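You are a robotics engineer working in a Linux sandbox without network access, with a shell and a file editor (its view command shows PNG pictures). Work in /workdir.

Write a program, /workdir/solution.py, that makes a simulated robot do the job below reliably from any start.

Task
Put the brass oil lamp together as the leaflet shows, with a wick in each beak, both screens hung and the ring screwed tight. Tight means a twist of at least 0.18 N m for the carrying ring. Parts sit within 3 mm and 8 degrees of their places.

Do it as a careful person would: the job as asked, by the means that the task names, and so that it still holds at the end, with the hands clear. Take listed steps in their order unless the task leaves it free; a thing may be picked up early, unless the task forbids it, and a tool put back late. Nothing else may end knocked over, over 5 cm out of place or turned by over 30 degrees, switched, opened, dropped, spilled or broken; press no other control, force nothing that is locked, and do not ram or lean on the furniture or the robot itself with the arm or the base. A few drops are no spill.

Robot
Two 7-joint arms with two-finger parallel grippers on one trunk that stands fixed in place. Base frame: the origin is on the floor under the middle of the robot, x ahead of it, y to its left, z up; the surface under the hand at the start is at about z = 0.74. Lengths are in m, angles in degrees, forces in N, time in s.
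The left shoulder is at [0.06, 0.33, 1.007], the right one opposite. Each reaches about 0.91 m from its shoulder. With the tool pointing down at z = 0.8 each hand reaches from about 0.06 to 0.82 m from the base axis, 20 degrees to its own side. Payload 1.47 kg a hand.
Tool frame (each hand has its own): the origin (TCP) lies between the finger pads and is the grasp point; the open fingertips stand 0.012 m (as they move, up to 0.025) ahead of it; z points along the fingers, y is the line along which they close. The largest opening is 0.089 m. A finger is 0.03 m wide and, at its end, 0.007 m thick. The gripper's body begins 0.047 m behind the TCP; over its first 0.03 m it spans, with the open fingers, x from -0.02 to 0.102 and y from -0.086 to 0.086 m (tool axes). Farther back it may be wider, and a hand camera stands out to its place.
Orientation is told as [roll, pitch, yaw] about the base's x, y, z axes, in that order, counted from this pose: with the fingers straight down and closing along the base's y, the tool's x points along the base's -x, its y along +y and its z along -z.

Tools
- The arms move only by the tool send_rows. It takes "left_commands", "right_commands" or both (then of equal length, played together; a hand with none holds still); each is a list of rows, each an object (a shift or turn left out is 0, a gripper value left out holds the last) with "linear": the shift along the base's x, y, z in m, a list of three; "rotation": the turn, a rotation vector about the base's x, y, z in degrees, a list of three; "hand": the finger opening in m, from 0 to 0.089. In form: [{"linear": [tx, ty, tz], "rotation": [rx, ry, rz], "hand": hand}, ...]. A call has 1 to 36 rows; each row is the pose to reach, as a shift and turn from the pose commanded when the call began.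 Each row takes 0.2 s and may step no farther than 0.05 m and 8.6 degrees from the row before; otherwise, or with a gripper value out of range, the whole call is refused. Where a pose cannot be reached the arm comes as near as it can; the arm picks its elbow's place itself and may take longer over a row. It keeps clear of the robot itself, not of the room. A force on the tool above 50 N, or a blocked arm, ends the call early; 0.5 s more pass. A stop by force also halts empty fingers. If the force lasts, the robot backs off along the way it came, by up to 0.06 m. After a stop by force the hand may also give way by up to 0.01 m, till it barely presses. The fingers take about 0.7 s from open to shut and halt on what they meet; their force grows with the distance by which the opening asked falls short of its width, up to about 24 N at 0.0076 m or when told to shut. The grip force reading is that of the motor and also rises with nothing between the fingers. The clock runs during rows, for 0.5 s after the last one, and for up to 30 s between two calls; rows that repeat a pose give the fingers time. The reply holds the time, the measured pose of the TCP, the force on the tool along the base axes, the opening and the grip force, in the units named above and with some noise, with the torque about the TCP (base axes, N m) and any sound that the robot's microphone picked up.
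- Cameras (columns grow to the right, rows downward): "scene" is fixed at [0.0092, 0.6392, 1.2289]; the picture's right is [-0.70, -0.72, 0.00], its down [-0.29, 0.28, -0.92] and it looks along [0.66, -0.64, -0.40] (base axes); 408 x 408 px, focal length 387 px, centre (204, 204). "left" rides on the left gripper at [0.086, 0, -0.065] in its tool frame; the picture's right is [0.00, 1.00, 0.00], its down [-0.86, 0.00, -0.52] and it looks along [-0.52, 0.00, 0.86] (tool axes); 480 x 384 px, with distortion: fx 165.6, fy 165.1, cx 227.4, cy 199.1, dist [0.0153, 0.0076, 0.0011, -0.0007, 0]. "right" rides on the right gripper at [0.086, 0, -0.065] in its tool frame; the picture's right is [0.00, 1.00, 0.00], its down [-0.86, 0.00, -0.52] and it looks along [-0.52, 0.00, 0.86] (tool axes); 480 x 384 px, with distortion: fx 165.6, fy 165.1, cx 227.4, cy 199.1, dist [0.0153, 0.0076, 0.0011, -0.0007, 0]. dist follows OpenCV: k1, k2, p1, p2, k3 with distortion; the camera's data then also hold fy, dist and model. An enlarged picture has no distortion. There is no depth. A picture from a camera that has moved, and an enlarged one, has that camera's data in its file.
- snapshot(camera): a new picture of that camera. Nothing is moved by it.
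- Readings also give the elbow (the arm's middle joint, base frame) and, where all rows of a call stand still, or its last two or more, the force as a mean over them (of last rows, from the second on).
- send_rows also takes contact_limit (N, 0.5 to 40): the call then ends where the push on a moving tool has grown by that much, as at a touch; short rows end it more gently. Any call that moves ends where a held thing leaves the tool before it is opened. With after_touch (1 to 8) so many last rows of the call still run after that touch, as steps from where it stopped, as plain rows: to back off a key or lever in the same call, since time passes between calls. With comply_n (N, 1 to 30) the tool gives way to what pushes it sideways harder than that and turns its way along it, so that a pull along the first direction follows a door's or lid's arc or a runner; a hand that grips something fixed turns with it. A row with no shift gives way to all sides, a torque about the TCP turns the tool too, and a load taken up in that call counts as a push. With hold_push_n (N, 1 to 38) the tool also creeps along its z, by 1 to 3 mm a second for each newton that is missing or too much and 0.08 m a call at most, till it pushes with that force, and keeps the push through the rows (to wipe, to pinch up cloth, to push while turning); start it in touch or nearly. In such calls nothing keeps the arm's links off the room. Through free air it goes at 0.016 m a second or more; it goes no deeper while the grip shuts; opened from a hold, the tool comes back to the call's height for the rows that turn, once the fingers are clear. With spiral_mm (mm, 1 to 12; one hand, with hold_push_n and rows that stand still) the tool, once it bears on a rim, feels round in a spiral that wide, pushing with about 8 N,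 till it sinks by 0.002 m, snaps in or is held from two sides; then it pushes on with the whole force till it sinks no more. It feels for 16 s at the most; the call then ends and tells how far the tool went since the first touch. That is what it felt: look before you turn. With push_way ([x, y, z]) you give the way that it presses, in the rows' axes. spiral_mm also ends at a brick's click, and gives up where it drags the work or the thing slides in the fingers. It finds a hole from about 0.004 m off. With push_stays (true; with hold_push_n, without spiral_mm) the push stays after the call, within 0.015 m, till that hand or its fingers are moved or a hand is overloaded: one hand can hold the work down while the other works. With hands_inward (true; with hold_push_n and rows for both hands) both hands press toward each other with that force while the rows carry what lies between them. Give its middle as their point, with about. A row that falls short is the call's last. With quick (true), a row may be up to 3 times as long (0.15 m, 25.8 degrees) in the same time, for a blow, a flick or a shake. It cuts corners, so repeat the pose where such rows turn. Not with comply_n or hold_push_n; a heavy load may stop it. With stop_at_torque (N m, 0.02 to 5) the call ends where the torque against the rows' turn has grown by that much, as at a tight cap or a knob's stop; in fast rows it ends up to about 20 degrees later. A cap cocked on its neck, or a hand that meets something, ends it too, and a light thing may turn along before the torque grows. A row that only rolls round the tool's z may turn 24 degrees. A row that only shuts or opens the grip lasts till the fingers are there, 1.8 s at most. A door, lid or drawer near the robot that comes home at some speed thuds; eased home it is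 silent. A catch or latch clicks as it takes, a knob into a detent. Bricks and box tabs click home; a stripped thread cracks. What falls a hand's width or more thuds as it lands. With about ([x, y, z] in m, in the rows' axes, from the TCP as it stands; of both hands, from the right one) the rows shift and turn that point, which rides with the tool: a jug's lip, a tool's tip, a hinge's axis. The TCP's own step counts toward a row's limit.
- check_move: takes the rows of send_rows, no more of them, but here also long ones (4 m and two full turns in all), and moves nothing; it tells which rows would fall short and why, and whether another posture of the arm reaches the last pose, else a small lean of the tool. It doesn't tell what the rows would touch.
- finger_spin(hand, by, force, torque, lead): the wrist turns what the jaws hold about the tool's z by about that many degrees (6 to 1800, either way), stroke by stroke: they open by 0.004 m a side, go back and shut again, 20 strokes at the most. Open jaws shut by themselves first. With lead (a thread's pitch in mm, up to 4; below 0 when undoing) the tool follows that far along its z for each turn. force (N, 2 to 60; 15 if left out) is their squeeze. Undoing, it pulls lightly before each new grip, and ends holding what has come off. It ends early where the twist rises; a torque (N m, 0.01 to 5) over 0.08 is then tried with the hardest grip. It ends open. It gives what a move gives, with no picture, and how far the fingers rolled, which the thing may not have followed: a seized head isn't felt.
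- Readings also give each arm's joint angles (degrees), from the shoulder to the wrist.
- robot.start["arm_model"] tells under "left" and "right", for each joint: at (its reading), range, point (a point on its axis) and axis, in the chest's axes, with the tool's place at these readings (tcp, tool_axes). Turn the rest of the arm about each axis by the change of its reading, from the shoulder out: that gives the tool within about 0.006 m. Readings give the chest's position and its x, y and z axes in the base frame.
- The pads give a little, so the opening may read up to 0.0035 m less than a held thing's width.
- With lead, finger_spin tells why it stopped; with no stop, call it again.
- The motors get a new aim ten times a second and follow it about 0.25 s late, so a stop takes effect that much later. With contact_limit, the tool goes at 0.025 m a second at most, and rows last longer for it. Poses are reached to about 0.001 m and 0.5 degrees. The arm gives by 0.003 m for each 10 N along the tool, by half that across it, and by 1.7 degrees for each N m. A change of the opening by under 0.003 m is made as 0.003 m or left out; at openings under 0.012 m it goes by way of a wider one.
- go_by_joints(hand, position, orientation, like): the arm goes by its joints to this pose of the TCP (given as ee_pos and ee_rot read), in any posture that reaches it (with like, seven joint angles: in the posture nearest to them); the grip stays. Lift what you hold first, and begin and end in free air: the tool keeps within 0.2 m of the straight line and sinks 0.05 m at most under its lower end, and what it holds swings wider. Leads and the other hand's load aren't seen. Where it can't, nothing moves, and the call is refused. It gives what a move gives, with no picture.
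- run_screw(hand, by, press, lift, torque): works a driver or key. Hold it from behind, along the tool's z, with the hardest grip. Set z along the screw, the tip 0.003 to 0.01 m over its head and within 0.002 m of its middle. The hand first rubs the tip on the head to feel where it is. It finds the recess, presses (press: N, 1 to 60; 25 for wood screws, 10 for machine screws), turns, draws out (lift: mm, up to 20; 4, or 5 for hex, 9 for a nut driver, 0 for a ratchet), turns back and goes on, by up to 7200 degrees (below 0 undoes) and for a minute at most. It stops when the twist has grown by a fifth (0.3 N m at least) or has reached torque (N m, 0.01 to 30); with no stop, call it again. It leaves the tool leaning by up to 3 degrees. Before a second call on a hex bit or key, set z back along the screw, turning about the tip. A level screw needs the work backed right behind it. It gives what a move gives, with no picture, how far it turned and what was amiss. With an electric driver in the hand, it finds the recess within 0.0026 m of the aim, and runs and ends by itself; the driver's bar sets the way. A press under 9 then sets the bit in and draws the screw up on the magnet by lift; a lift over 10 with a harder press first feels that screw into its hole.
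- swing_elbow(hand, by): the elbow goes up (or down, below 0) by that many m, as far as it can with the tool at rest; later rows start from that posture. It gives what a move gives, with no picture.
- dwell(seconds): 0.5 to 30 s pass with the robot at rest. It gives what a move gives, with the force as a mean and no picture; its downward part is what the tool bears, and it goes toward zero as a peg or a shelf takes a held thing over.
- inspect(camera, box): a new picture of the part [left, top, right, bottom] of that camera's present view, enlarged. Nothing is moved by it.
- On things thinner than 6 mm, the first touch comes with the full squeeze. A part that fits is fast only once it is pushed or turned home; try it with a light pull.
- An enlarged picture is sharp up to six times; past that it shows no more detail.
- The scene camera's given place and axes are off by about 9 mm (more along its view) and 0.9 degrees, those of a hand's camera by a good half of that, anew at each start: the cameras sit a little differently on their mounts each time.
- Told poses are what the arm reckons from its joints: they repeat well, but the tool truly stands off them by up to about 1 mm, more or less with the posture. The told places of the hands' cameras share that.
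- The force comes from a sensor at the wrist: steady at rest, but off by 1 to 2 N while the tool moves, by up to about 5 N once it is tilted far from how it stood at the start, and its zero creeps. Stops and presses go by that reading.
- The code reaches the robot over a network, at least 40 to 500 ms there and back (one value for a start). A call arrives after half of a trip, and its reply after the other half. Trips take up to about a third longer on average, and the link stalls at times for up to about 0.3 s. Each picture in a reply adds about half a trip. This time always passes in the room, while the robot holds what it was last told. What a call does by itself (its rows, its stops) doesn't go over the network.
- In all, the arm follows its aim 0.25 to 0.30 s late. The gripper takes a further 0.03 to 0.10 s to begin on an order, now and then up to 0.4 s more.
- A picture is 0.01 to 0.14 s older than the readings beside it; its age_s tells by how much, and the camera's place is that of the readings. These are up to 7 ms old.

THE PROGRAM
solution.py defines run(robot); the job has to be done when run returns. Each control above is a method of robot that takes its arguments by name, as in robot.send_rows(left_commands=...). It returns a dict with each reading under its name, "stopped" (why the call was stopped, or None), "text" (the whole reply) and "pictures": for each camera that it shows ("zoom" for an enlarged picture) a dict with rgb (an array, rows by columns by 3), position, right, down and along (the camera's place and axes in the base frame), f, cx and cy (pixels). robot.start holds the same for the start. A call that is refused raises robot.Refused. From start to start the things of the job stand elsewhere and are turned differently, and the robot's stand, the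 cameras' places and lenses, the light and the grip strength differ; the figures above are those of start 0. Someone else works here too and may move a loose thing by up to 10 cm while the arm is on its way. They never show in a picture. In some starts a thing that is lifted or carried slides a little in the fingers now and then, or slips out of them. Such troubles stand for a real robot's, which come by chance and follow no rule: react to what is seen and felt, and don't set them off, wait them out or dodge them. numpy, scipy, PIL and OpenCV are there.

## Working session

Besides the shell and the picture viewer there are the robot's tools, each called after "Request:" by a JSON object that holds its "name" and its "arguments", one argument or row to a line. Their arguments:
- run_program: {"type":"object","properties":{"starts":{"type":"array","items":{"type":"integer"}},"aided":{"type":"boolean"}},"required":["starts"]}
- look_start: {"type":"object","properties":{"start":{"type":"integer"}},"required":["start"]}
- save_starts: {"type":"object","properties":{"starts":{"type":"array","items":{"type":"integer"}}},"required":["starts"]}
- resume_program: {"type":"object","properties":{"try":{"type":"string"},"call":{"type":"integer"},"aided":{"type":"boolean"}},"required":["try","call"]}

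Start 0 reads:
time: 0.0
left_ee_pos: [0.4389, 0.1471, 1.0496]
left_ee_rot: [0.0, 0.0, 0.0]
left_ft_force: [0.0, 0.0, 0.0]
left_wrist_torque: [0.0, 0.0, 0.0]
left_finger_gap: 0.0888
left_grip_force: 0.0
left_joint angles: [40.4, -11.8, -13.2, 115.5, -2.7, 76.0, -151.9]
left_elbow: [0.06, 0.3452, 1.3039]
right_ee_pos: [0.4361, -0.1544, 1.0363]
right_ee_rot: [-0.1, 0.1, 0.0]
right_ft_force: [0.0, 0.0, 0.0]
right_wrist_torque: [0.0, 0.0, 0.0]
right_finger_gap: 0.0888
right_grip_force: 0.0
right_joint angles: [83.1, -20.5, -50.0, 118.0, -16.1, 76.2, -141.1]
right_elbow: [0.0909, -0.405, 1.293]
chest position: [-0.0001, 0.0001, 1.0069]
chest axes: [[1.0, -0.0002, 0.0], [0.0002, 1.0, 0.0], [0.0, 0.0, 1.0]]
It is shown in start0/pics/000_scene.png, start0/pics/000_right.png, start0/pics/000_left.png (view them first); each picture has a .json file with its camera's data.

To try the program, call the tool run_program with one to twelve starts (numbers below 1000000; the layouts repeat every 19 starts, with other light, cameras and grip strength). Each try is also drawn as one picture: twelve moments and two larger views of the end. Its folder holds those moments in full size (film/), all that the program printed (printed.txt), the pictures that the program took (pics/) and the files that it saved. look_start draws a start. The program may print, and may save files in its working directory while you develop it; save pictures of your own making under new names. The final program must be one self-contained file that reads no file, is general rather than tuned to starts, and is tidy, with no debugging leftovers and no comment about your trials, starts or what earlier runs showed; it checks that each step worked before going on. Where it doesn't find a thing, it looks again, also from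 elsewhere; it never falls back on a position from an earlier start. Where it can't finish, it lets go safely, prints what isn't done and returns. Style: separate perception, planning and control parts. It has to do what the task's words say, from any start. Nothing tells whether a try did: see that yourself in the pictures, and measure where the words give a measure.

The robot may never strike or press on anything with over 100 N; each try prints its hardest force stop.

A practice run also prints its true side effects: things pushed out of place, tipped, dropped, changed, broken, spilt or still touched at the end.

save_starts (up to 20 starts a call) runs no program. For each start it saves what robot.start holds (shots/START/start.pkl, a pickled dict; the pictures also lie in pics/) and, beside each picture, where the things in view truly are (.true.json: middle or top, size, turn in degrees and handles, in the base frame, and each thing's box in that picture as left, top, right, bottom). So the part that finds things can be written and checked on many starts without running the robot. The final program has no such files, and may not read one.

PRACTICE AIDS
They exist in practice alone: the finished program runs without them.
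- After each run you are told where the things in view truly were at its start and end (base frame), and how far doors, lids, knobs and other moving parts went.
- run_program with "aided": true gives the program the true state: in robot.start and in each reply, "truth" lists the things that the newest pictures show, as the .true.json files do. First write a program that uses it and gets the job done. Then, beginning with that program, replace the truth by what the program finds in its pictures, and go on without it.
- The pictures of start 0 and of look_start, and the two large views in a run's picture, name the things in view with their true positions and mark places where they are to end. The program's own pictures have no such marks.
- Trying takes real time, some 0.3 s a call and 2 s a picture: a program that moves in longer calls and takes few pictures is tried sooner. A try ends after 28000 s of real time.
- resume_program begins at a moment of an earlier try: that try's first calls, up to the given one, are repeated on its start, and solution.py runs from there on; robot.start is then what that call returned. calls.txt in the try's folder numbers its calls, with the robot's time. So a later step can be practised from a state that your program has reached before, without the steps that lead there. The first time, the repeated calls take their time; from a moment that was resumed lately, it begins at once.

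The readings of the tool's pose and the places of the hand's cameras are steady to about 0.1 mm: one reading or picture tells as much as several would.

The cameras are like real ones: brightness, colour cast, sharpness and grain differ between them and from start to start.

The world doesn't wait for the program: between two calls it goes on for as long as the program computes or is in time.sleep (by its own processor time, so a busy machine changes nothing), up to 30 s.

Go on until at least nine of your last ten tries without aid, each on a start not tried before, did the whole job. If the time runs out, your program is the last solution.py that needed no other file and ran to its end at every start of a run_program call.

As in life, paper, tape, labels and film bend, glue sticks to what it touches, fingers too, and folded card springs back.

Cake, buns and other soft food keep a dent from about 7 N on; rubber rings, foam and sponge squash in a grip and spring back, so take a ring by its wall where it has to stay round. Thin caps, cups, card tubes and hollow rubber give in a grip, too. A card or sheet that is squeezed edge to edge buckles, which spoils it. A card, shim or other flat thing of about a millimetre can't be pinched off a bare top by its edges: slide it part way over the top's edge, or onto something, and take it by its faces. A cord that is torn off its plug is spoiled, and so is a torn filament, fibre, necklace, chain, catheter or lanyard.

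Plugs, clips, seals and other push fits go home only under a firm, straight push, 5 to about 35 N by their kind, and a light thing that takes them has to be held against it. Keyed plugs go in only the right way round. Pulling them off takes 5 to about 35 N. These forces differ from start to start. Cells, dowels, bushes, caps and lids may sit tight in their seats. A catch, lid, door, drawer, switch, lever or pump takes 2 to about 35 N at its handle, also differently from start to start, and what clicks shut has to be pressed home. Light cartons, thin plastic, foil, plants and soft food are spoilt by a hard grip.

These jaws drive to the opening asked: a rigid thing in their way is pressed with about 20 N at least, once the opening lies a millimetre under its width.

```bash
cd /workdir; ls -laR . | head -50; cat start0/pics/*.json; nproc; free -g; python3 -V; pip list 2>/dev/null
```

```text
.:
total 16
drwxr-xr-x  4 agent agent 4096 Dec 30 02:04 .
drwxr-xr-x 22 root  root  4096 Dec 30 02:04 ..
drwxr-xr-x  2 agent agent 4096 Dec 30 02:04 pics
drwxr-xr-x  3 agent agent 4096 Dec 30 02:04 start0

./pics:
total 8
drwxr-xr-x 2 agent agent 4096 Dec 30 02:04 .
drwxr-xr-x 4 agent agent 4096 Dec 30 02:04 ..

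./start0:
total 12
drwxr-xr-x 3 agent agent 4096 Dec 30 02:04 .
drwxr-xr-x 4 agent agent 4096 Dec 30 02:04 ..
drwxr-xr-x 2 agent agent 4096 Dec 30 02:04 pics

./start0/pics:
total 796
drwxr-xr-x 2 agent agent   4096 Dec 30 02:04 .
drwxr-xr-x 3 agent agent   4096 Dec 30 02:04 ..
-rw-r--r-- 1 agent agent    269 Jan  1  1970 000_left.json
-rw-r--r-- 1 agent agent 232377 Jan  1  1970 000_left.png
-rw-r--r-- 1 agent agent    276 Jan  1  1970 000_right.json
-rw-r--r-- 1 agent agent 277992 Jan  1  1970 000_right.png
-rw-r--r-- 1 agent agent    198 Jan  1  1970 000_scene.json
-rw-r--r-- 1 agent agent 282190 Jan  1  1970 000_scene.png
{"position": [0.352, 0.1478, 1.1137], "right": [-0.0002, 1.0, -0.0], "down": [0.8557, 0.0001, 0.5176], "along": [0.5176, 0.0001, -0.8557], "f": 165.6, "cx": 227.4, "cy": 199.1, "fy": 165.1, "dist": [0.0153, 0.0076, 0.0011, -0.0007, 0], "model": "radial", "age_s": 0.02}{"position": [0.3502, -0.1545, 1.1007], "right": [-0.0011, 1.0, -0.0015], "down": [0.8562, 0.0017, 0.5166], "along": [0.5166, -0.0008, -0.8562], "f": 165.6, "cx": 227.4, "cy": 199.1, "fy": 165.1, "dist": [0.0153, 0.0076, 0.0011, -0.0007, 0], "model": "radial", "age_s": 0.021}{"position": [0.0092, 0.6392, 1.2289], "right": [-0.6973, -0.7168, 0.0], "down": [-0.2874, 0.2796, -0.9161], "along": [0.6567, -0.6387, -0.401], "f": 387.1, "cx": 204.0, "cy": 204.0, "age_s": 0.021}2
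               total        used        free      shared  buff/cache   available
Mem:               3           0           3           0           0           3
Swap:              0           0           0
Python 3.13.15
```

View /workdir/start0/pics/000_scene.png

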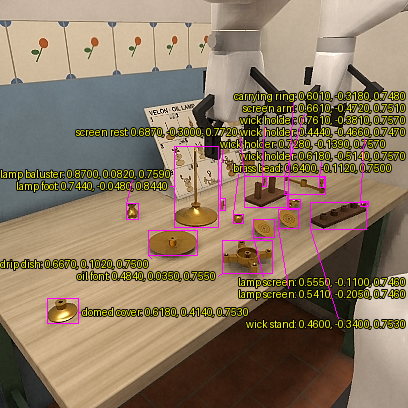

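View /workdir/start0/pics/000_right.png

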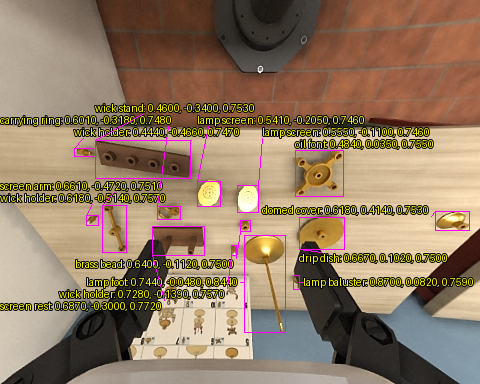

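View /workdir/start0/pics/000_left.png

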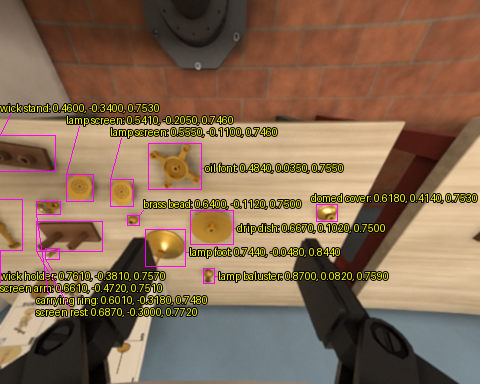

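Request:
{"name": "save_starts", "arguments": {
  "starts": [0,1,2,3,4,5,6,7,8,9,10,11,12,13,14,15,16,17,18]
}}

```text
shots/0: start.pkl, pics/000_scene.true.json, pics/000_right.true.json, pics/000_left.true.json
shots/1: start.pkl, pics/000_scene.true.json, pics/000_right.true.json, pics/000_left.true.json
shots/2: start.pkl, pics/000_scene.true.json, pics/000_right.true.json, pics/000_left.true.json
shots/3: start.pkl, pics/000_scene.true.json, pics/000_right.true.json, pics/000_left.true.json
shots/4: start.pkl, pics/000_scene.true.json, pics/000_right.true.json, pics/000_left.true.json
shots/5: start.pkl, pics/000_scene.true.json, pics/000_right.true.json, pics/000_left.true.json
shots/6: start.pkl, pics/000_scene.true.json, pics/000_right.true.json, pics/000_left.true.json
shots/7: start.pkl, pics/000_scene.true.json, pics/000_right.true.json, pics/000_left.true.json
shots/8: start.pkl, pics/000_scene.true.json, pics/000_right.true.json, pics/000_left.true.json
shots/9: start.pkl, pics/000_scene.true.json, pics/000_right.true.json, pics/000_left.true.json
shots/10: start.pkl, pics/000_scene.true.json, pics/000_right.true.json, pics/000_left.true.json
shots/11: start.pkl, pics/000_scene.true.json, pics/000_right.true.json, pics/000_left.true.json
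shots/12: start.pkl, pics/000_scene.true.json, pics/000_right.true.json, pics/000_left.true.json
shots/13: start.pkl, pics/000_scene.true.json, pics/000_right.true.json, pics/000_left.true.json
shots/14: start.pkl, pics/000_scene.true.json, pics/000_right.true.json, pics/000_left.true.json
shots/15: start.pkl, pics/000_scene.true.json, pics/000_right.true.json, pics/000_left.true.json
shots/16: start.pkl, pics/000_scene.true.json, pics/000_right.true.json, pics/000_left.true.json
shots/17: start.pkl, pics/000_scene.true.json, pics/000_right.true.json, pics/000_left.true.json
shots/18: start.pkl, pics/000_scene.true.json, pics/000_right.true.json, pics/000_left.true.json
```

```bash
cd /workdir; python3 -c "
import pickle
s=pickle.load(open('shots/0/start.pkl','rb'))
for k,v in s.items():
    if k=='pictures':
        for c,p in v.items(): print(c,{a:(b if a!='rgb' else b.shape) for a,b in p.items()})
    else: print(k,repr(v))
"
cat > show.py <<'E'
import json,sys
for s in range(19):
    T={}
    for c in ['scene','left','right']:
        for t in json.load(open(f'shots/{s}/pics/000_{c}.true.json'))['things']:
            T[(t['name'],tuple(t['centre']))]=t
    print('== start',s,len(T))
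    for k in sorted(T):
        t=T[k]; print('  ',t['name'],t['centre'],t['size'],t['yaw'],t['tilt'],{a:b for a,b in t.items() if a not in('name','centre','size','yaw','tilt','foot_top_z','box')} or '')
E
python3 show.py
```

```text
stopped None
text 'time: 0.0\nleft_ee_pos: [0.4389, 0.1471, 1.0496]\nleft_ee_rot: [0.0, 0.0, 0.0]\nleft_ft_force: [0.0, 0.0, 0.0]\nleft_wrist_torque: [0.0, 0.0, 0.0]\nleft_finger_gap: 0.0888\nleft_grip_force: 0.0\nleft_joint angles: [40.4, -11.8, -13.2, 115.5, -2.7, 76.0, -151.9]\nleft_elbow: [0.06, 0.3452, 1.3039]\nright_ee_pos: [0.4361, -0.1544, 1.0363]\nright_ee_rot: [-0.1, 0.1, 0.0]\nright_ft_force: [0.0, 0.0, 0.0]\nright_wrist_torque: [0.0, 0.0, 0.0]\nright_finger_gap: 0.0888\nright_grip_force: 0.0\nright_joint angles: [83.1, -20.5, -50.0, 118.0, -16.1, 76.2, -141.1]\nright_elbow: [0.0909, -0.405, 1.293]\nchest position: [-0.0001, 0.0001, 1.0069]\nchest axes: [[1.0, -0.0002, 0.0], [0.0002, 1.0, 0.0], [0.0, 0.0, 1.0]]'
time 0.0
left_ee_pos [0.4389, 0.1471, 1.0496]
left_ee_rot [0.0, 0.0, 0.0]
left_ft_force [0.0, 0.0, 0.0]
left_wrist_torque [0.0, 0.0, 0.0]
left_finger_gap 0.0888
left_grip_force 0.0
left_joint angles [40.4, -11.8, -13.2, 115.5, -2.7, 76.0, -151.9]
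left_elbow [0.06, 0.3452, 1.3039]
right_ee_pos [0.4361, -0.1544, 1.0363]
right_ee_rot [-0.1, 0.1, 0.0]
right_ft_force [0.0, 0.0, 0.0]
right_wrist_torque [0.0, 0.0, 0.0]
right_finger_gap 0.0888
right_grip_force 0.0
right_joint angles [83.1, -20.5, -50.0, 118.0, -16.1, 76.2, -141.1]
right_elbow [0.0909, -0.405, 1.293]
chest position [-0.0001, 0.0001, 1.0069]
chest axes [[1.0, -0.0002, 0.0], [0.0002, 1.0, 0.0], [0.0, 0.0, 1.0]]
scene {'position': array([0.0092, 0.6392, 1.2289]), 'right': array([-0.6973, -0.7168,  0.    ]), 'down': array([-0.2874,  0.2796, -0.9161]), 'along': array([ 0.6567, -0.6387, -0.401 ]), 'f': 387.1, 'cx': 204.0, 'cy': 204.0, 'age_s': 0.021, 'rgb': (408, 408, 3)}
right {'position': array([ 0.3502, -0.1545,  1.1007]), 'right': array([-0.0011,  1.    , -0.0015]), 'down': array([0.8562, 0.0017, 0.5166]), 'along': array([ 5.166e-01, -8.000e-04, -8.562e-01]), 'f': 165.6, 'cx': 227.4, 'cy': 199.1, 'fy': 165.1, 'dist': array([ 0.0153,  0.0076,  0.0011, -0.0007,  0.    ]), 'model': 'radial', 'age_s': 0.021, 'rgb': (384, 480, 3)}
left {'position': array([0.352 , 0.1478, 1.1137]), 'right': array([-2.e-04,  1.e+00, -0.e+00]), 'down': array([8.557e-01, 1.000e-04, 5.176e-01]), 'along': array([ 5.176e-01,  1.000e-04, -8.557e-01]), 'f': 165.6, 'cx': 227.4, 'cy': 199.1, 'fy': 165.1, 'dist': array([ 0.0153,  0.0076,  0.0011, -0.0007,  0.    ]), 'model': 'radial', 'age_s': 0.02, 'rgb': (384, 480, 3)}
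arm_model {'left': {'at': [40.38, -11.76, -13.18, 115.5, -2.73, 75.96, -151.88], 'range': [[-175.0, 175.0], [-116.0, 118.0], [-175.0, 175.0], [-3.0, 181.0], [-175.0, 175.0], [-95.0, 178.0], [-175.0, 175.0]], 'point': [[0.06, 0.33, 0.0], [0.06, 0.33, 0.0], [0.0145, 0.3687, 0.2869], [0.0604, 0.3454, 0.2973], [0.3717, 0.1831, 0.2893], [0.3717, 0.1831, 0.2893], [0.4387, 0.1472, 0.1924]], 'axis': [[0.0, 0.0, -1.0], [0.6479, 0.7617, 0.0], [0.1552, -0.132, -0.979], [0.4609, 0.8863, -0.0465], [-0.8555, 0.4576, 0.2424], [0.4716, 0.8818, -0.0002], [-0.0001, 0.0003, 1.0]], 'slides': [False, False, False, False, False, False, False], 'tcp': [0.4387, 0.1472, 0.0426], 'tool_axes': [[-1.0, 0.0002, -0.0001], [0.0002, 1.0, -0.0003], [0.0001, -0.0003, -1.0]]}, 'right': {'at': [83.12, -20.54, -49.97, 117.99, -16.11, 76.21, -141.05], 'range': [[-175.0, 175.0], [-116.0, 118.0], [-175.0, 175.0], [-3.0, 181.0], [-175.0, 175.0], [-95.0, 178.0], [-175.0, 175.0]], 'point': [[0.06, -0.33, 0.0], [0.06, -0.33, 0.0], [0.0477, -0.4321, 0.2744], [0.0914, -0.4055, 0.2862], [0.3773, -0.2018, 0.2762], [0.3773, -0.2018, 0.2762], [0.4362, -0.1542, 0.1791]], 'axis': [[0.0, 0.0, 1.0], [-0.9928, 0.1198, 0.0], [-0.042, -0.3483, 0.9364], [-0.5527, 0.7889, 0.2686], [0.7547, 0.6105, -0.2403], [-0.629, 0.7774, -0.0007], [-0.0011, -0.0018, -1.0]], 'slides': [False, False, False, False, False, False, False], 'tcp': [0.4361, -0.1544, 0.0293], 'tool_axes': [[-1.0, -0.0006, 0.0011], [-0.0006, 1.0, -0.0018], [-0.0011, -0.0018, -1.0]]}}
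== start 0 16
   brass bead [0.64, -0.112, 0.75] [0.027, 0.027, 0.02] 13.0 0 
   carrying ring [0.601, -0.318, 0.748] [0.045, 0.024, 0.059] 21.0 100 
   domed cover [0.618, 0.414, 0.753] [0.054, 0.054, 0.026] -74.0 0 
   drip dish [0.667, 0.102, 0.75] [0.12, 0.12, 0.02] -98.0 0 
   lamp baluster [0.87, 0.082, 0.759] [0.034, 0.034, 0.038] 124.0 0 
   lamp foot [0.744, -0.048, 0.844] [0.124, 0.124, 0.209] -88.0 0 
   lamp screen [0.541, -0.205, 0.746] [0.019, 0.048, 0.068] 154.0 67 
   lamp screen [0.555, -0.11, 0.746] [0.019, 0.048, 0.068] 170.0 67 
   oil font [0.484, 0.035, 0.755] [0.116, 0.116, 0.03] 56.0 0 
   screen arm [0.661, -0.472, 0.751] [0.159, 0.021, 0.022] 175.0 0 
   screen rest [0.687, -0.3, 0.772] [0.14, 0.07, 0.064] -90.0 0 
   wick holder [0.444, -0.466, 0.747] [0.015, 0.015, 0.034] 17.0 97 
   wick holder [0.618, -0.514, 0.757] [0.015, 0.015, 0.034] -165.0 0 
   wick holder [0.728, -0.139, 0.757] [0.015, 0.015, 0.034] -88.0 0 
   wick holder [0.761, -0.381, 0.757] [0.015, 0.015, 0.034] -130.0 0 
   wick stand [0.46, -0.34, 0.753] [0.19, 0.05, 0.026] -99.0 0 
== start 1 16
   brass bead [0.446, 0.053, 0.75] [0.027, 0.027, 0.02] 145.0 0 
   carrying ring [0.593, -0.539, 0.748] [0.045, 0.024, 0.059] -72.0 100 
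   domed cover [0.684, 0.181, 0.753] [0.054, 0.054, 0.026] 94.0 0 
   drip dish [0.621, 0.05, 0.75] [0.12, 0.12, 0.02] -101.0 0 
   lamp baluster [0.516, 0.337, 0.759] [0.034, 0.034, 0.038] 121.0 0 
   lamp foot [0.65, -0.189, 0.844] [0.124, 0.124, 0.209] -1.0 0 
   lamp screen [0.443, -0.27, 0.746] [0.019, 0.048, 0.068] 113.0 67 
   lamp screen [0.676, -0.059, 0.746] [0.019, 0.048, 0.068] 133.0 67 
   oil font [0.398, 0.169, 0.755] [0.116, 0.116, 0.03] 93.0 0 
   screen arm [0.465, -0.184, 0.751] [0.159, 0.021, 0.022] 98.0 0 
   screen rest [0.557, -0.384, 0.772] [0.14, 0.07, 0.064] -105.0 0 
   wick holder [0.364, -0.258, 0.757] [0.015, 0.015, 0.034] 177.0 0 
   wick holder [0.394, -0.286, 0.747] [0.015, 0.015, 0.034] -128.0 97 
   wick holder [0.494, -0.036, 0.757] [0.015, 0.015, 0.034] -113.0 0 
   wick holder [0.536, -0.586, 0.757] [0.015, 0.015, 0.034] -89.0 0 
   wick stand [0.372, -0.4, 0.753] [0.19, 0.05, 0.026] -90.0 0 
== start 2 16
   brass bead [0.473, 0.254, 0.75] [0.027, 0.027, 0.02] 94.0 0 
   carrying ring [0.554, -0.248, 0.748] [0.045, 0.024, 0.059] -169.0 100 
   domed cover [0.744, 0.127, 0.753] [0.054, 0.054, 0.026] -52.0 0 
   drip dish [0.528, 0.037, 0.75] [0.12, 0.12, 0.02] -13.0 0 
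   lamp baluster [0.415, 0.134, 0.759] [0.034, 0.034, 0.038] -92.0 0 
   lamp foot [0.719, -0.074, 0.844] [0.124, 0.124, 0.209] 151.0 0 
   lamp screen [0.392, -0.067, 0.746] [0.019, 0.048, 0.068] -109.0 67 
   lamp screen [0.699, -0.38, 0.746] [0.019, 0.048, 0.068] 168.0 67 
   oil font [0.568, 0.389, 0.755] [0.116, 0.116, 0.03] -175.0 0 
   screen arm [0.544, -0.396, 0.751] [0.159, 0.021, 0.022] 85.0 0 
   screen rest [0.637, -0.25, 0.772] [0.14, 0.07, 0.064] -90.0 0 
   wick holder [0.367, -0.19, 0.757] [0.015, 0.015, 0.034] -112.0 0 
   wick holder [0.472, -0.162, 0.757] [0.015, 0.015, 0.034] 150.0 0 
   wick holder [0.589, -0.146, 0.757] [0.015, 0.015, 0.034] -14.0 0 
   wick holder [0.621, -0.468, 0.757] [0.015, 0.015, 0.034] 162.0 0 
   wick stand [0.422, -0.3, 0.753] [0.19, 0.05, 0.026] -90.0 0 
== start 3 16
   brass bead [0.436, 0.178, 0.75] [0.027, 0.027, 0.02] -104.0 0 
   carrying ring [0.573, -0.497, 0.748] [0.045, 0.024, 0.059] -137.0 100 
   domed cover [0.811, 0.121, 0.753] [0.054, 0.054, 0.026] 39.0 0 
   drip dish [0.537, 0.085, 0.75] [0.12, 0.12, 0.02] -7.0 0 
   lamp baluster [0.368, 0.152, 0.759] [0.034, 0.034, 0.038] -70.0 0 
   lamp foot [0.676, -0.155, 0.844] [0.124, 0.124, 0.209] -150.0 0 
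   lamp screen [0.494, -0.237, 0.746] [0.019, 0.048, 0.068] -50.0 67 
   lamp screen [0.73, -0.381, 0.758] [0.019, 0.048, 0.068] 85.0 133 
   oil font [0.543, 0.296, 0.755] [0.116, 0.116, 0.03] 56.0 0 
   screen arm [0.439, -0.191, 0.751] [0.159, 0.021, 0.022] -4.0 0 
   screen rest [0.637, -0.35, 0.772] [0.14, 0.07, 0.064] -90.0 0 
   wick holder [0.422, -0.558, 0.757] [0.015, 0.015, 0.034] 164.0 0 
   wick holder [0.439, -0.248, 0.757] [0.015, 0.015, 0.034] -2.0 0 
   wick holder [0.499, -0.495, 0.757] [0.015, 0.015, 0.034] 59.0 0 
   wick holder [0.564, -0.569, 0.757] [0.015, 0.015, 0.034] 17.0 0 
   wick stand [0.422, -0.4, 0.753] [0.19, 0.05, 0.026] -90.0 0 
== start 4 16
   brass bead [0.703, 0.319, 0.75] [0.027, 0.027, 0.02] 139.0 0 
   carrying ring [0.588, -0.39, 0.748] [0.045, 0.024, 0.059] -163.0 100 
   domed cover [0.762, 0.155, 0.753] [0.054, 0.054, 0.026] -156.0 0 
   drip dish [0.53, 0.141, 0.75] [0.12, 0.12, 0.02] -109.0 0 
   lamp baluster [0.628, 0.317, 0.759] [0.034, 0.034, 0.038] -166.0 0 
   lamp foot [0.598, -0.041, 0.844] [0.124, 0.124, 0.209] -8.0 0 
   lamp screen [0.512, -0.173, 0.746] [0.019, 0.048, 0.068] 93.0 67 
   lamp screen [0.653, -0.179, 0.76] [0.019, 0.048, 0.068] 97.0 90 
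   oil font [0.477, 0.369, 0.755] [0.116, 0.116, 0.03] 53.0 0 
   screen arm [0.501, -0.499, 0.751] [0.159, 0.021, 0.022] -107.0 0 
   screen rest [0.637, -0.251, 0.772] [0.14, 0.07, 0.064] -97.0 0 
   wick holder [0.427, 0.017, 0.757] [0.015, 0.015, 0.034] -37.0 0 
   wick holder [0.535, -0.207, 0.747] [0.015, 0.015, 0.034] 101.0 97 
   wick holder [0.562, -0.255, 0.757] [0.015, 0.015, 0.034] 162.0 0 
   wick holder [0.57, -0.314, 0.757] [0.015, 0.015, 0.034] 168.0 0 
   wick stand [0.422, -0.3, 0.753] [0.19, 0.05, 0.026] -90.0 0 
== start 5 16
   brass bead [0.227, 0.198, 0.75] [0.027, 0.027, 0.02] 157.0 0 
   carrying ring [0.35, -0.348, 0.748] [0.045, 0.024, 0.059] -179.0 100 
   domed cover [0.626, 0.225, 0.753] [0.054, 0.054, 0.026] 94.0 0 
   drip dish [0.347, 0.248, 0.75] [0.12, 0.12, 0.02] 25.0 0 
   lamp baluster [0.389, 0.017, 0.759] [0.034, 0.034, 0.038] 150.0 0 
   lamp foot [0.502, 0.061, 0.844] [0.124, 0.124, 0.209] -177.0 0 
   lamp screen [0.42, -0.392, 0.746] [0.019, 0.048, 0.068] -67.0 67 
   lamp screen [0.461, -0.295, 0.746] [0.019, 0.048, 0.068] 93.0 67 
   leaflet [0.727, -0.194, 0.873] [0.42, 0.193, 0.265] -90.0 0 
   oil font [0.339, 0.436, 0.755] [0.116, 0.116, 0.03] -112.0 0 
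   screen arm [0.371, -0.224, 0.751] [0.159, 0.021, 0.022] -90.0 0 
   screen rest [0.487, -0.15, 0.772] [0.14, 0.07, 0.064] -90.0 0 
   wick holder [0.21, 0.111, 0.757] [0.015, 0.015, 0.034] 107.0 0 
   wick holder [0.339, -0.063, 0.757] [0.015, 0.015, 0.034] 28.0 0 
   wick holder [0.41, -0.169, 0.757] [0.015, 0.015, 0.034] -102.0 0 
   wick stand [0.272, -0.2, 0.753] [0.19, 0.05, 0.026] -90.0 0 
== start 6 16
   brass bead [0.435, 0.003, 0.75] [0.027, 0.027, 0.02] 138.0 0 
   carrying ring [0.393, -0.257, 0.748] [0.045, 0.024, 0.059] -102.0 100 
   domed cover [0.629, 0.152, 0.753] [0.054, 0.054, 0.026] 59.0 0 
   drip dish [0.756, -0.015, 0.75] [0.12, 0.12, 0.02] -171.0 0 
   lamp baluster [0.597, 0.03, 0.759] [0.034, 0.034, 0.038] 35.0 0 
   lamp foot [0.566, -0.114, 0.844] [0.124, 0.124, 0.209] 144.0 0 
   lamp screen [0.417, -0.282, 0.748] [0.019, 0.048, 0.068] -45.0 75 
   lamp screen [0.576, -0.252, 0.746] [0.019, 0.048, 0.068] 86.0 67 
   oil font [0.416, 0.215, 0.755] [0.116, 0.116, 0.03] 113.0 0 
   screen arm [0.41, -0.13, 0.751] [0.159, 0.021, 0.022] 64.0 0 
   screen rest [0.587, -0.35, 0.772] [0.14, 0.07, 0.064] -90.0 0 
   wick holder [0.38, -0.561, 0.757] [0.015, 0.015, 0.034] -38.0 0 
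   wick holder [0.498, -0.587, 0.757] [0.015, 0.015, 0.034] 179.0 0 
   wick holder [0.515, -0.241, 0.757] [0.015, 0.015, 0.034] 145.0 0 
   wick holder [0.546, -0.493, 0.757] [0.015, 0.015, 0.034] -54.0 0 
   wick stand [0.372, -0.401, 0.753] [0.19, 0.05, 0.026] -90.0 0 
== start 7 16
   brass bead [0.403, 0.044, 0.75] [0.027, 0.027, 0.02] 55.0 0 
   carrying ring [0.598, -0.4, 0.748] [0.045, 0.024, 0.059] -15.0 100 
   domed cover [0.768, 0.344, 0.753] [0.054, 0.054, 0.026] 62.0 0 
   drip dish [0.62, 0.214, 0.75] [0.12, 0.12, 0.02] -86.0 0 
   lamp baluster [0.441, 0.202, 0.759] [0.034, 0.034, 0.038] 80.0 0 
   lamp foot [0.657, 0.02, 0.844] [0.124, 0.124, 0.209] -83.0 0 
   lamp screen [0.383, -0.095, 0.746] [0.019, 0.048, 0.068] 0.0 67 
   lamp screen [0.535, -0.156, 0.746] [0.019, 0.048, 0.068] 40.0 67 
   oil font [0.467, 0.372, 0.755] [0.116, 0.116, 0.03] -74.0 0 
   screen arm [0.605, -0.323, 0.751] [0.159, 0.021, 0.022] -7.0 0 
   screen rest [0.637, -0.2, 0.772] [0.14, 0.07, 0.064] -90.0 0 
   wick holder [0.357, -0.349, 0.757] [0.015, 0.015, 0.034] 37.0 0 
   wick holder [0.371, -0.255, 0.757] [0.015, 0.015, 0.034] 144.0 0 
   wick holder [0.544, -0.418, 0.757] [0.015, 0.015, 0.034] 76.0 0 
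   wick holder [0.66, -0.416, 0.757] [0.015, 0.015, 0.034] -177.0 0 
   wick stand [0.422, -0.25, 0.753] [0.19, 0.05, 0.026] -90.0 0 
== start 8 16
   brass bead [0.449, -0.067, 0.75] [0.027, 0.027, 0.02] -90.0 0 
   carrying ring [0.592, -0.346, 0.748] [0.045, 0.024, 0.059] 23.0 100 
   domed cover [0.708, 0.214, 0.753] [0.054, 0.054, 0.026] -132.0 0 
   drip dish [0.777, 0.072, 0.75] [0.12, 0.12, 0.02] 46.0 0 
   lamp baluster [0.763, -0.157, 0.759] [0.034, 0.034, 0.038] -129.0 0 
   lamp foot [0.637, -0.1, 0.844] [0.124, 0.124, 0.209] -90.0 0 
   lamp screen [0.645, -0.199, 0.746] [0.019, 0.048, 0.068] 0.0 67 
   lamp screen [0.746, -0.401, 0.746] [0.019, 0.048, 0.068] 59.0 67 
   oil font [0.578, 0.306, 0.755] [0.116, 0.116, 0.03] -2.0 0 
   screen arm [0.49, -0.165, 0.751] [0.159, 0.021, 0.022] -143.0 0 
   screen rest [0.687, -0.3, 0.772] [0.14, 0.07, 0.064] -90.0 0 
   wick holder [0.598, -0.271, 0.757] [0.015, 0.015, 0.034] -88.0 0 
   wick holder [0.611, -0.407, 0.757] [0.015, 0.015, 0.034] -42.0 0 
   wick holder [0.652, -0.524, 0.757] [0.015, 0.015, 0.034] 151.0 0 
   wick holder [0.748, -0.216, 0.757] [0.015, 0.015, 0.034] 140.0 0 
   wick stand [0.472, -0.35, 0.753] [0.19, 0.05, 0.026] -90.0 0 
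== start 9 16
   brass bead [0.371, 0.035, 0.75] [0.027, 0.027, 0.02] -91.0 0 
   carrying ring [0.563, -0.52, 0.748] [0.045, 0.024, 0.059] 106.0 100 
   domed cover [0.597, 0.011, 0.753] [0.054, 0.054, 0.026] -111.0 0 
   drip dish [0.748, -0.094, 0.75] [0.12, 0.12, 0.02] -134.0 0 
   lamp baluster [0.351, 0.138, 0.759] [0.034, 0.034, 0.038] 35.0 0 
   lamp foot [0.451, -0.079, 0.844] [0.124, 0.124, 0.209] -31.0 0 
   lamp screen [0.462, -0.56, 0.746] [0.019, 0.048, 0.068] 102.0 67 
   lamp screen [0.651, -0.248, 0.759] [0.019, 0.048, 0.068] 171.0 75 
   oil font [0.546, 0.298, 0.755] [0.116, 0.116, 0.03] -90.0 0 
   screen arm [0.523, -0.29, 0.751] [0.159, 0.021, 0.022] 93.0 0 
   screen rest [0.6, -0.295, 0.772] [0.14, 0.07, 0.064] -99.0 0 
   wick holder [0.382, -0.211, 0.757] [0.015, 0.015, 0.034] 137.0 0 
   wick holder [0.407, -0.258, 0.757] [0.015, 0.015, 0.034] -74.0 0 
   wick holder [0.523, -0.424, 0.757] [0.015, 0.015, 0.034] -51.0 0 
   wick holder [0.618, -0.192, 0.757] [0.015, 0.015, 0.034] -86.0 0 
   wick stand [0.372, -0.4, 0.753] [0.19, 0.05, 0.026] -90.0 0 
== start 10 16
   brass bead [0.31, 0.247, 0.75] [0.027, 0.027, 0.02] -112.0 0 
   carrying ring [0.624, -0.193, 0.748] [0.045, 0.024, 0.059] 72.0 100 
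   domed cover [0.441, -0.019, 0.753] [0.054, 0.054, 0.026] 36.0 0 
   drip dish [0.572, 0.171, 0.75] [0.12, 0.12, 0.02] 173.0 0 
   lamp baluster [0.404, 0.116, 0.759] [0.034, 0.034, 0.038] 78.0 0 
   lamp foot [0.596, -0.062, 0.844] [0.124, 0.124, 0.209] 157.0 0 
   lamp screen [0.409, -0.2, 0.758] [0.019, 0.048, 0.068] -85.0 133 
   lamp screen [0.479, -0.281, 0.746] [0.019, 0.048, 0.068] 135.0 67 
   oil font [0.398, 0.376, 0.755] [0.116, 0.116, 0.03] 103.0 0 
   screen arm [0.583, -0.44, 0.751] [0.159, 0.021, 0.022] -163.0 0 
   screen rest [0.537, -0.25, 0.772] [0.14, 0.07, 0.064] -90.0 0 
   wick holder [0.286, -0.074, 0.757] [0.015, 0.015, 0.034] -61.0 0 
   wick holder [0.326, -0.047, 0.757] [0.015, 0.015, 0.034] -3.0 0 
   wick holder [0.327, -0.083, 0.757] [0.015, 0.015, 0.034] -23.0 0 
   wick holder [0.441, -0.473, 0.757] [0.015, 0.015, 0.034] -10.0 0 
   wick stand [0.322, -0.3, 0.753] [0.19, 0.05, 0.026] -90.0 0 
== start 11 16
   brass bead [0.499, 0.19, 0.75] [0.027, 0.027, 0.02] 11.0 0 
   carrying ring [0.684, -0.12, 0.748] [0.045, 0.024, 0.059] -83.0 100 
   domed cover [0.77, -0.049, 0.753] [0.054, 0.054, 0.026] 96.0 0 
   drip dish [0.689, 0.305, 0.75] [0.12, 0.12, 0.02] 35.0 0 
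   lamp baluster [0.461, -0.09, 0.759] [0.034, 0.034, 0.038] -54.0 0 
   lamp foot [0.605, 0.08, 0.844] [0.124, 0.124, 0.209] -7.0 0 
   lamp screen [0.511, -0.167, 0.746] [0.019, 0.048, 0.068] -149.0 67 
   lamp screen [0.523, -0.242, 0.758] [0.019, 0.048, 0.068] 18.0 90 
   oil font [0.487, 0.322, 0.755] [0.116, 0.116, 0.03] 144.0 0 
   screen arm [0.625, -0.393, 0.751] [0.159, 0.021, 0.022] -119.0 0 
   screen rest [0.567, -0.227, 0.772] [0.14, 0.07, 0.064] -72.0 0 
   wick holder [0.359, -0.482, 0.757] [0.015, 0.015, 0.034] -96.0 0 
   wick holder [0.402, -0.459, 0.757] [0.015, 0.015, 0.034] -153.0 0 
   wick holder [0.42, -0.224, 0.757] [0.015, 0.015, 0.034] 165.0 0 
   wick holder [0.445, -0.464, 0.757] [0.015, 0.015, 0.034] -7.0 0 
   wick stand [0.422, -0.35, 0.753] [0.19, 0.05, 0.026] -90.0 0 
== start 12 16
   brass bead [0.612, 0.235, 0.75] [0.027, 0.027, 0.02] -65.0 0 
   carrying ring [0.546, -0.536, 0.748] [0.045, 0.024, 0.059] 8.0 100 
   domed cover [0.339, -0.056, 0.753] [0.054, 0.054, 0.026] 158.0 0 
   drip dish [0.482, 0.096, 0.75] [0.12, 0.12, 0.02] 166.0 0 
   lamp baluster [0.45, 0.216, 0.759] [0.034, 0.034, 0.038] 60.0 0 
   lamp foot [0.493, -0.077, 0.844] [0.124, 0.124, 0.209] -91.0 0 
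   lamp screen [0.29, -0.106, 0.746] [0.019, 0.048, 0.068] 170.0 67 
   lamp screen [0.452, -0.269, 0.749] [0.019, 0.048, 0.068] -135.0 90 
   leaflet [0.798, -0.437, 0.873] [0.42, 0.193, 0.265] -83.0 0 
   oil font [0.395, 0.385, 0.755] [0.116, 0.116, 0.03] 101.0 0 
   screen arm [0.6, -0.202, 0.751] [0.159, 0.021, 0.022] 97.0 0 
   screen rest [0.511, -0.323, 0.772] [0.14, 0.07, 0.064] -105.0 0 
   wick holder [0.399, -0.143, 0.757] [0.015, 0.015, 0.034] -46.0 0 
   wick holder [0.401, -0.255, 0.757] [0.015, 0.015, 0.034] -169.0 0 
   wick holder [0.44, -0.196, 0.757] [0.015, 0.015, 0.034] -136.0 0 
   wick stand [0.322, -0.35, 0.753] [0.19, 0.05, 0.026] -90.0 0 
== start 13 16
   brass bead [0.419, 0.026, 0.75] [0.027, 0.027, 0.02] 141.0 0 
   carrying ring [0.735, -0.229, 0.748] [0.045, 0.024, 0.059] 72.0 100 
   domed cover [0.432, 0.168, 0.753] [0.054, 0.054, 0.026] 20.0 0 
   drip dish [0.581, 0.141, 0.75] [0.12, 0.12, 0.02] -20.0 0 
   lamp baluster [0.46, 0.252, 0.759] [0.034, 0.034, 0.038] 131.0 0 
   lamp foot [0.728, -0.033, 0.844] [0.124, 0.124, 0.209] 2.0 0 
   lamp screen [0.542, -0.033, 0.746] [0.019, 0.048, 0.068] -51.0 67 
   lamp screen [0.703, -0.447, 0.758] [0.019, 0.048, 0.068] -61.0 133 
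   oil font [0.562, 0.368, 0.755] [0.116, 0.116, 0.03] -115.0 0 
   screen arm [0.461, -0.497, 0.751] [0.159, 0.021, 0.022] 172.0 0 
   screen rest [0.637, -0.25, 0.772] [0.14, 0.07, 0.064] -90.0 0 
   wick holder [0.476, -0.157, 0.757] [0.015, 0.015, 0.034] -149.0 0 
   wick holder [0.489, -0.008, 0.757] [0.015, 0.015, 0.034] 73.0 0 
   wick holder [0.526, -0.101, 0.757] [0.015, 0.015, 0.034] 39.0 0 
   wick holder [0.699, -0.162, 0.757] [0.015, 0.015, 0.034] 161.0 0 
   wick stand [0.422, -0.3, 0.753] [0.19, 0.05, 0.026] -90.0 0 
== start 14 16
   brass bead [0.472, 0.054, 0.75] [0.027, 0.027, 0.02] -7.0 0 
   carrying ring [0.712, -0.482, 0.748] [0.045, 0.024, 0.059] 145.0 100 
   domed cover [0.865, 0.108, 0.753] [0.054, 0.054, 0.026] -63.0 0 
   drip dish [0.588, 0.112, 0.75] [0.12, 0.12, 0.02] -117.0 0 
   lamp baluster [0.564, 0.228, 0.759] [0.034, 0.034, 0.038] -88.0 0 
   lamp foot [0.563, -0.077, 0.844] [0.124, 0.124, 0.209] -89.0 0 
   lamp screen [0.726, -0.341, 0.756] [0.019, 0.048, 0.068] 91.0 83 
   lamp screen [0.743, -0.28, 0.746] [0.019, 0.048, 0.068] 56.0 67 
   oil font [0.624, 0.372, 0.755] [0.116, 0.116, 0.03] 165.0 0 
   screen arm [0.594, -0.326, 0.751] [0.159, 0.021, 0.022] 79.0 0 
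   screen rest [0.687, -0.25, 0.772] [0.14, 0.07, 0.064] -90.0 0 
   wick holder [0.415, -0.05, 0.757] [0.015, 0.015, 0.034] 9.0 0 
   wick holder [0.423, -0.272, 0.757] [0.015, 0.015, 0.034] -41.0 0 
   wick holder [0.625, -0.206, 0.757] [0.015, 0.015, 0.034] -105.0 0 
   wick holder [0.751, -0.212, 0.757] [0.015, 0.015, 0.034] 138.0 0 
   wick stand [0.472, -0.3, 0.753] [0.19, 0.05, 0.026] -90.0 0 
== start 15 16
   brass bead [0.467, -0.16, 0.75] [0.027, 0.027, 0.02] -25.0 0 
   carrying ring [0.589, -0.446, 0.748] [0.045, 0.024, 0.059] -122.0 100 
   domed cover [0.407, 0.013, 0.753] [0.054, 0.054, 0.026] -7.0 0 
   drip dish [0.633, 0.019, 0.75] [0.12, 0.12, 0.02] 71.0 0 
   lamp baluster [0.32, 0.007, 0.759] [0.034, 0.034, 0.038] 18.0 0 
   lamp foot [0.347, -0.14, 0.844] [0.124, 0.124, 0.209] -110.0 0 
   lamp screen [0.513, -0.525, 0.746] [0.019, 0.048, 0.068] 178.0 67 
   lamp screen [0.591, -0.117, 0.758] [0.019, 0.048, 0.068] 6.0 133 
   oil font [0.419, 0.176, 0.755] [0.116, 0.116, 0.03] 1.0 0 
   screen arm [0.386, -0.358, 0.751] [0.159, 0.021, 0.022] -85.0 0 
   screen rest [0.537, -0.3, 0.772] [0.14, 0.07, 0.064] -90.0 0 
   wick holder [0.273, -0.265, 0.757] [0.015, 0.015, 0.034] -16.0 0 
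   wick holder [0.447, -0.37, 0.757] [0.015, 0.015, 0.034] 155.0 0 
   wick holder [0.469, -0.217, 0.757] [0.015, 0.015, 0.034] 18.0 0 
   wick holder [0.482, -0.043, 0.757] [0.015, 0.015, 0.034] 112.0 0 
   wick stand [0.322, -0.35, 0.753] [0.19, 0.05, 0.026] -90.0 0 
== start 16 16
   brass bead [0.486, -0.067, 0.75] [0.027, 0.027, 0.02] -43.0 0 
   carrying ring [0.536, -0.5, 0.748] [0.045, 0.024, 0.059] -177.0 100 
   domed cover [0.802, 0.209, 0.753] [0.054, 0.054, 0.026] 95.0 0 
   drip dish [0.677, 0.111, 0.75] [0.12, 0.12, 0.02] -8.0 0 
   lamp baluster [0.581, -0.041, 0.759] [0.034, 0.034, 0.038] -155.0 0 
   lamp foot [0.625, -0.173, 0.844] [0.124, 0.124, 0.209] -7.0 0 
   lamp screen [0.711, -0.071, 0.758] [0.019, 0.048, 0.068] -99.0 133 
   lamp screen [0.722, -0.272, 0.758] [0.019, 0.048, 0.068] 175.0 77 
   oil font [0.512, 0.234, 0.755] [0.116, 0.116, 0.03] -118.0 0 
   screen arm [0.765, -0.324, 0.751] [0.159, 0.021, 0.022] -91.0 0 
   screen rest [0.667, -0.329, 0.772] [0.14, 0.07, 0.064] -96.0 0 
   wick holder [0.402, -0.46, 0.757] [0.015, 0.015, 0.034] 5.0 0 
   wick holder [0.461, -0.354, 0.757] [0.015, 0.015, 0.034] 95.0 0 
   wick holder [0.468, -0.389, 0.757] [0.015, 0.015, 0.034] -60.0 0 
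   wick holder [0.656, -0.516, 0.757] [0.015, 0.015, 0.034] 4.0 0 
   wick stand [0.422, -0.35, 0.753] [0.19, 0.05, 0.026] -90.0 0 
== start 17 16
   brass bead [0.502, 0.274, 0.75] [0.027, 0.027, 0.02] -178.0 0 
   carrying ring [0.519, -0.274, 0.748] [0.045, 0.024, 0.059] 129.0 100 
   domed cover [0.578, 0.212, 0.753] [0.054, 0.054, 0.026] 122.0 0 
   drip dish [0.633, 0.062, 0.75] [0.12, 0.12, 0.02] -10.0 0 
   lamp baluster [0.415, 0.179, 0.759] [0.034, 0.034, 0.038] 129.0 0 
   lamp foot [0.705, -0.174, 0.844] [0.124, 0.124, 0.209] -59.0 0 
   lamp screen [0.626, -0.49, 0.746] [0.019, 0.048, 0.068] 31.0 67 
   lamp screen [0.723, -0.417, 0.758] [0.019, 0.048, 0.068] 71.0 133 
   oil font [0.465, 0.057, 0.755] [0.116, 0.116, 0.03] -64.0 0 
   screen arm [0.668, -0.598, 0.751] [0.159, 0.021, 0.022] -19.0 0 
   screen rest [0.637, -0.35, 0.772] [0.14, 0.07, 0.064] -90.0 0 
   wick holder [0.368, -0.108, 0.757] [0.015, 0.015, 0.034] -59.0 0 
   wick holder [0.437, -0.35, 0.759] [0.015, 0.015, 0.034] -23.0 97 
   wick holder [0.461, -0.146, 0.757] [0.015, 0.015, 0.034] -38.0 0 
   wick holder [0.502, -0.491, 0.757] [0.015, 0.015, 0.034] 179.0 0 
   wick stand [0.418, -0.365, 0.753] [0.19, 0.05, 0.026] -82.0 0 
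== start 18 16
   brass bead [0.481, -0.13, 0.75] [0.027, 0.027, 0.02] -40.0 0 
   carrying ring [0.477, -0.592, 0.748] [0.045, 0.024, 0.059] -31.0 100 
   domed cover [0.797, 0.075, 0.753] [0.054, 0.054, 0.026] 162.0 0 
   drip dish [0.514, 0.059, 0.75] [0.12, 0.12, 0.02] -70.0 0 
   lamp baluster [0.496, -0.207, 0.759] [0.034, 0.034, 0.038] -89.0 0 
   lamp foot [0.609, -0.153, 0.844] [0.124, 0.124, 0.209] -95.0 0 
   lamp screen [0.58, -0.313, 0.747] [0.019, 0.048, 0.068] 138.0 70 
   lamp screen [0.605, -0.587, 0.746] [0.019, 0.048, 0.068] -4.0 67 
   oil font [0.519, 0.304, 0.755] [0.116, 0.116, 0.03] 51.0 0 
   screen arm [0.515, -0.338, 0.751] [0.159, 0.021, 0.022] 81.0 0 
   screen rest [0.63, -0.324, 0.772] [0.14, 0.07, 0.064] -88.0 0 
   wick holder [0.418, -0.193, 0.757] [0.015, 0.015, 0.034] 53.0 0 
   wick holder [0.45, -0.227, 0.757] [0.015, 0.015, 0.034] 166.0 0 
   wick holder [0.541, -0.522, 0.757] [0.015, 0.015, 0.034] -167.0 0 
   wick holder [0.699, -0.392, 0.757] [0.015, 0.015, 0.034] 23.0 0 
   wick stand [0.422, -0.4, 0.753] [0.19, 0.05, 0.026] -90.0 0 
```

```bash
cd /workdir; cat > mont.py <<'E'
import sys
from PIL import Image
def mont(files,out,cols,scale=1):
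    ims=[Image.open(f).convert('RGB') for f in files]
    ims=[i.resize((int(i.width*scale),int(i.height*scale)),Image.LANCZOS) for i in ims]
    w=max(i.width for i in ims);h=max(i.height for i in ims)
    rows=(len(ims)+cols-1)//cols
    M=Image.new('RGB',(w*cols,h*rows))
    for k,i in enumerate(ims): M.paste(i,((k%cols)*w,(k//cols)*h))
    M.save(out)
if __name__=='__main__':
    mont(sys.argv[4:],sys.argv[1],int(sys.argv[2]),float(sys.argv[3]))
E
mkdir -p v; python3 mont.py v/a.png 4 1 shots/{0,1,2,3,4,5,6,7,8,9,10,11}/pics/000_right.png;  python3 mont.py v/b.png 4 1.2 shots/{0,1,2,3,4,5,6,7,8,9,10,11}/pics/000_scene.png
cat > solution.py <<'E'
def run(robot):
    r=robot.inspect(camera='scene',box=[130,90,250,210])
    print(r['text'])
    for k,p in r['pictures'].items(): print(k,{a:(b if a!='rgb' else b.shape) for a,b in p.items()})
    r=robot.inspect(camera='scene',box=[130,140,266,276])
    r=robot.inspect(camera='scene',box=[240,150,376,286])
    r=robot.inspect(camera='right',box=[120,270,270,384])
    for k,p in r['pictures'].items(): print(k,{a:(b if a!='rgb' else b.shape) for a,b in p.items()})
    r=robot.inspect(camera='right',box=[60,130,280,290])
    r=robot.inspect(camera='right',box=[190,170,270,234])
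    r=robot.inspect(camera='right',box=[0,0,480,384])
    print(r['text'])
    for k,p in r['pictures'].items(): print(k,{a:(b if a!='rgb' else b.shape) for a,b in p.items()})
    r=robot.snapshot(camera='right')
    print(r['text'])
    print(dir(robot))
E
```

```text
(no output)
```

Request:
{"name": "run_program", "arguments": {
  "starts": [0]
}}

```text
start 0: the program ran to its end; ended at 2 s after 8 calls; force stops 0; side effects: none; picture: runs/002_start0/film.png
truly, at the start (base frame, m): lamp foot middle [0.744, -0.048, 0.844], turned -88.0 degrees; lamp baluster middle [0.87, 0.082, 0.759], turned 124.0 degrees; drip dish middle [0.667, 0.102, 0.75], turned -98.0 degrees; brass bead middle [0.64, -0.112, 0.75], turned 13.0 degrees; oil font middle [0.484, 0.035, 0.755], turned 56.0 degrees; wick holder middle [0.618, -0.514, 0.757], turned -165.0 degrees; wick holder middle [0.728, -0.139, 0.757], turned -88.0 degrees; wick holder middle [0.444, -0.466, 0.747], turned 17.0 degrees; wick holder middle [0.761, -0.381, 0.757], turned -130.0 degrees; domed cover middle [0.618, 0.414, 0.753], turned -74.0 degrees; screen arm middle [0.661, -0.472, 0.751], turned 175.0 degrees; lamp screen middle [0.555, -0.11, 0.746], turned 170.0 degrees; lamp screen middle [0.541, -0.205, 0.746], turned 154.0 degrees; carrying ring middle [0.601, -0.318, 0.748], turned 21.0 degrees; wick stand middle [0.46, -0.34, 0.753], turned -99.0 degrees; screen rest middle [0.687, -0.3, 0.772], turned -90.0 degrees
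truly, at the end (base frame, m): lamp foot middle [0.744, -0.048, 0.844], turned -88.0 degrees; lamp baluster middle [0.87, 0.082, 0.759], turned 124.0 degrees; drip dish middle [0.667, 0.102, 0.75], turned -98.0 degrees; brass bead middle [0.64, -0.112, 0.75], turned 13.0 degrees; oil font middle [0.484, 0.035, 0.755], turned 56.0 degrees; wick holder middle [0.618, -0.514, 0.757], turned -165.0 degrees; wick holder middle [0.728, -0.139, 0.757], turned -88.0 degrees; wick holder middle [0.444, -0.466, 0.747], turned 17.0 degrees; wick holder middle [0.761, -0.381, 0.757], turned -130.0 degrees; domed cover middle [0.618, 0.414, 0.753], turned -74.0 degrees; screen arm middle [0.661, -0.472, 0.751], turned 175.0 degrees; lamp screen middle [0.555, -0.11, 0.746], turned 170.0 degrees; lamp screen middle [0.541, -0.205, 0.746], turned 154.0 degrees; carrying ring middle [0.601, -0.318, 0.748], turned 21.0 degrees; wick stand middle [0.46, -0.34, 0.753], turned -99.0 degrees; screen rest middle [0.687, -0.3, 0.772], turned -90.0 degrees
3.40 times; it has an f, cx and cy of its own
zoom {'position': array([0.0092, 0.6392, 1.2289]), 'right': array([-0.6973, -0.7168,  0.    ]), 'down': array([-0.2874,  0.2796, -0.9161]), 'along': array([ 0.6567, -0.6387, -0.401 ]), 'f': 1316.0, 'cx': 251.6, 'cy': 387.6, 'age_s': 0.051, 'rgb': (408, 408, 3)}
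zoom {'position': array([ 0.3502, -0.1545,  1.1007]), 'right': array([-0.0013,  1.    , -0.0015]), 'down': array([0.8562, 0.002 , 0.5166]), 'along': array([ 5.166e-01, -6.000e-04, -8.562e-01]), 'f': 536.1, 'cx': 342.6, 'cy': -212.0, 'age_s': 0.049, 'rgb': (384, 480, 3)}
1.03 times; it has an f, cx and cy of its own
zoom {'position': array([ 0.3502, -0.1545,  1.1006]), 'right': array([-0.0013,  1.    , -0.0016]), 'down': array([0.8562, 0.002 , 0.5166]), 'along': array([ 5.166e-01, -7.000e-04, -8.562e-01]), 'f': 170.3, 'cx': 230.1, 'cy': 199.1, 'age_s': 0.028, 'rgb': (384, 480, 3)}
taken
['Refused', '__class__', '__delattr__', '__dict__', '__dir__', '__doc__', '__eq__', '__firstlineno__', '__format__', '__ge__', '__getattr__', '__getattribute__', '__getstate__', '__gt__', '__hash__', '__init__', '__init_subclass__', '__le__', '__lt__', '__module__', '__ne__', '__new__', '__reduce__', '__reduce_ex__', '__repr__', '__setattr__', '__sizeof__', '__static_attributes__', '__str__', '__subclasshook__', '__weakref__', '_answer', '_n', 'start']
```

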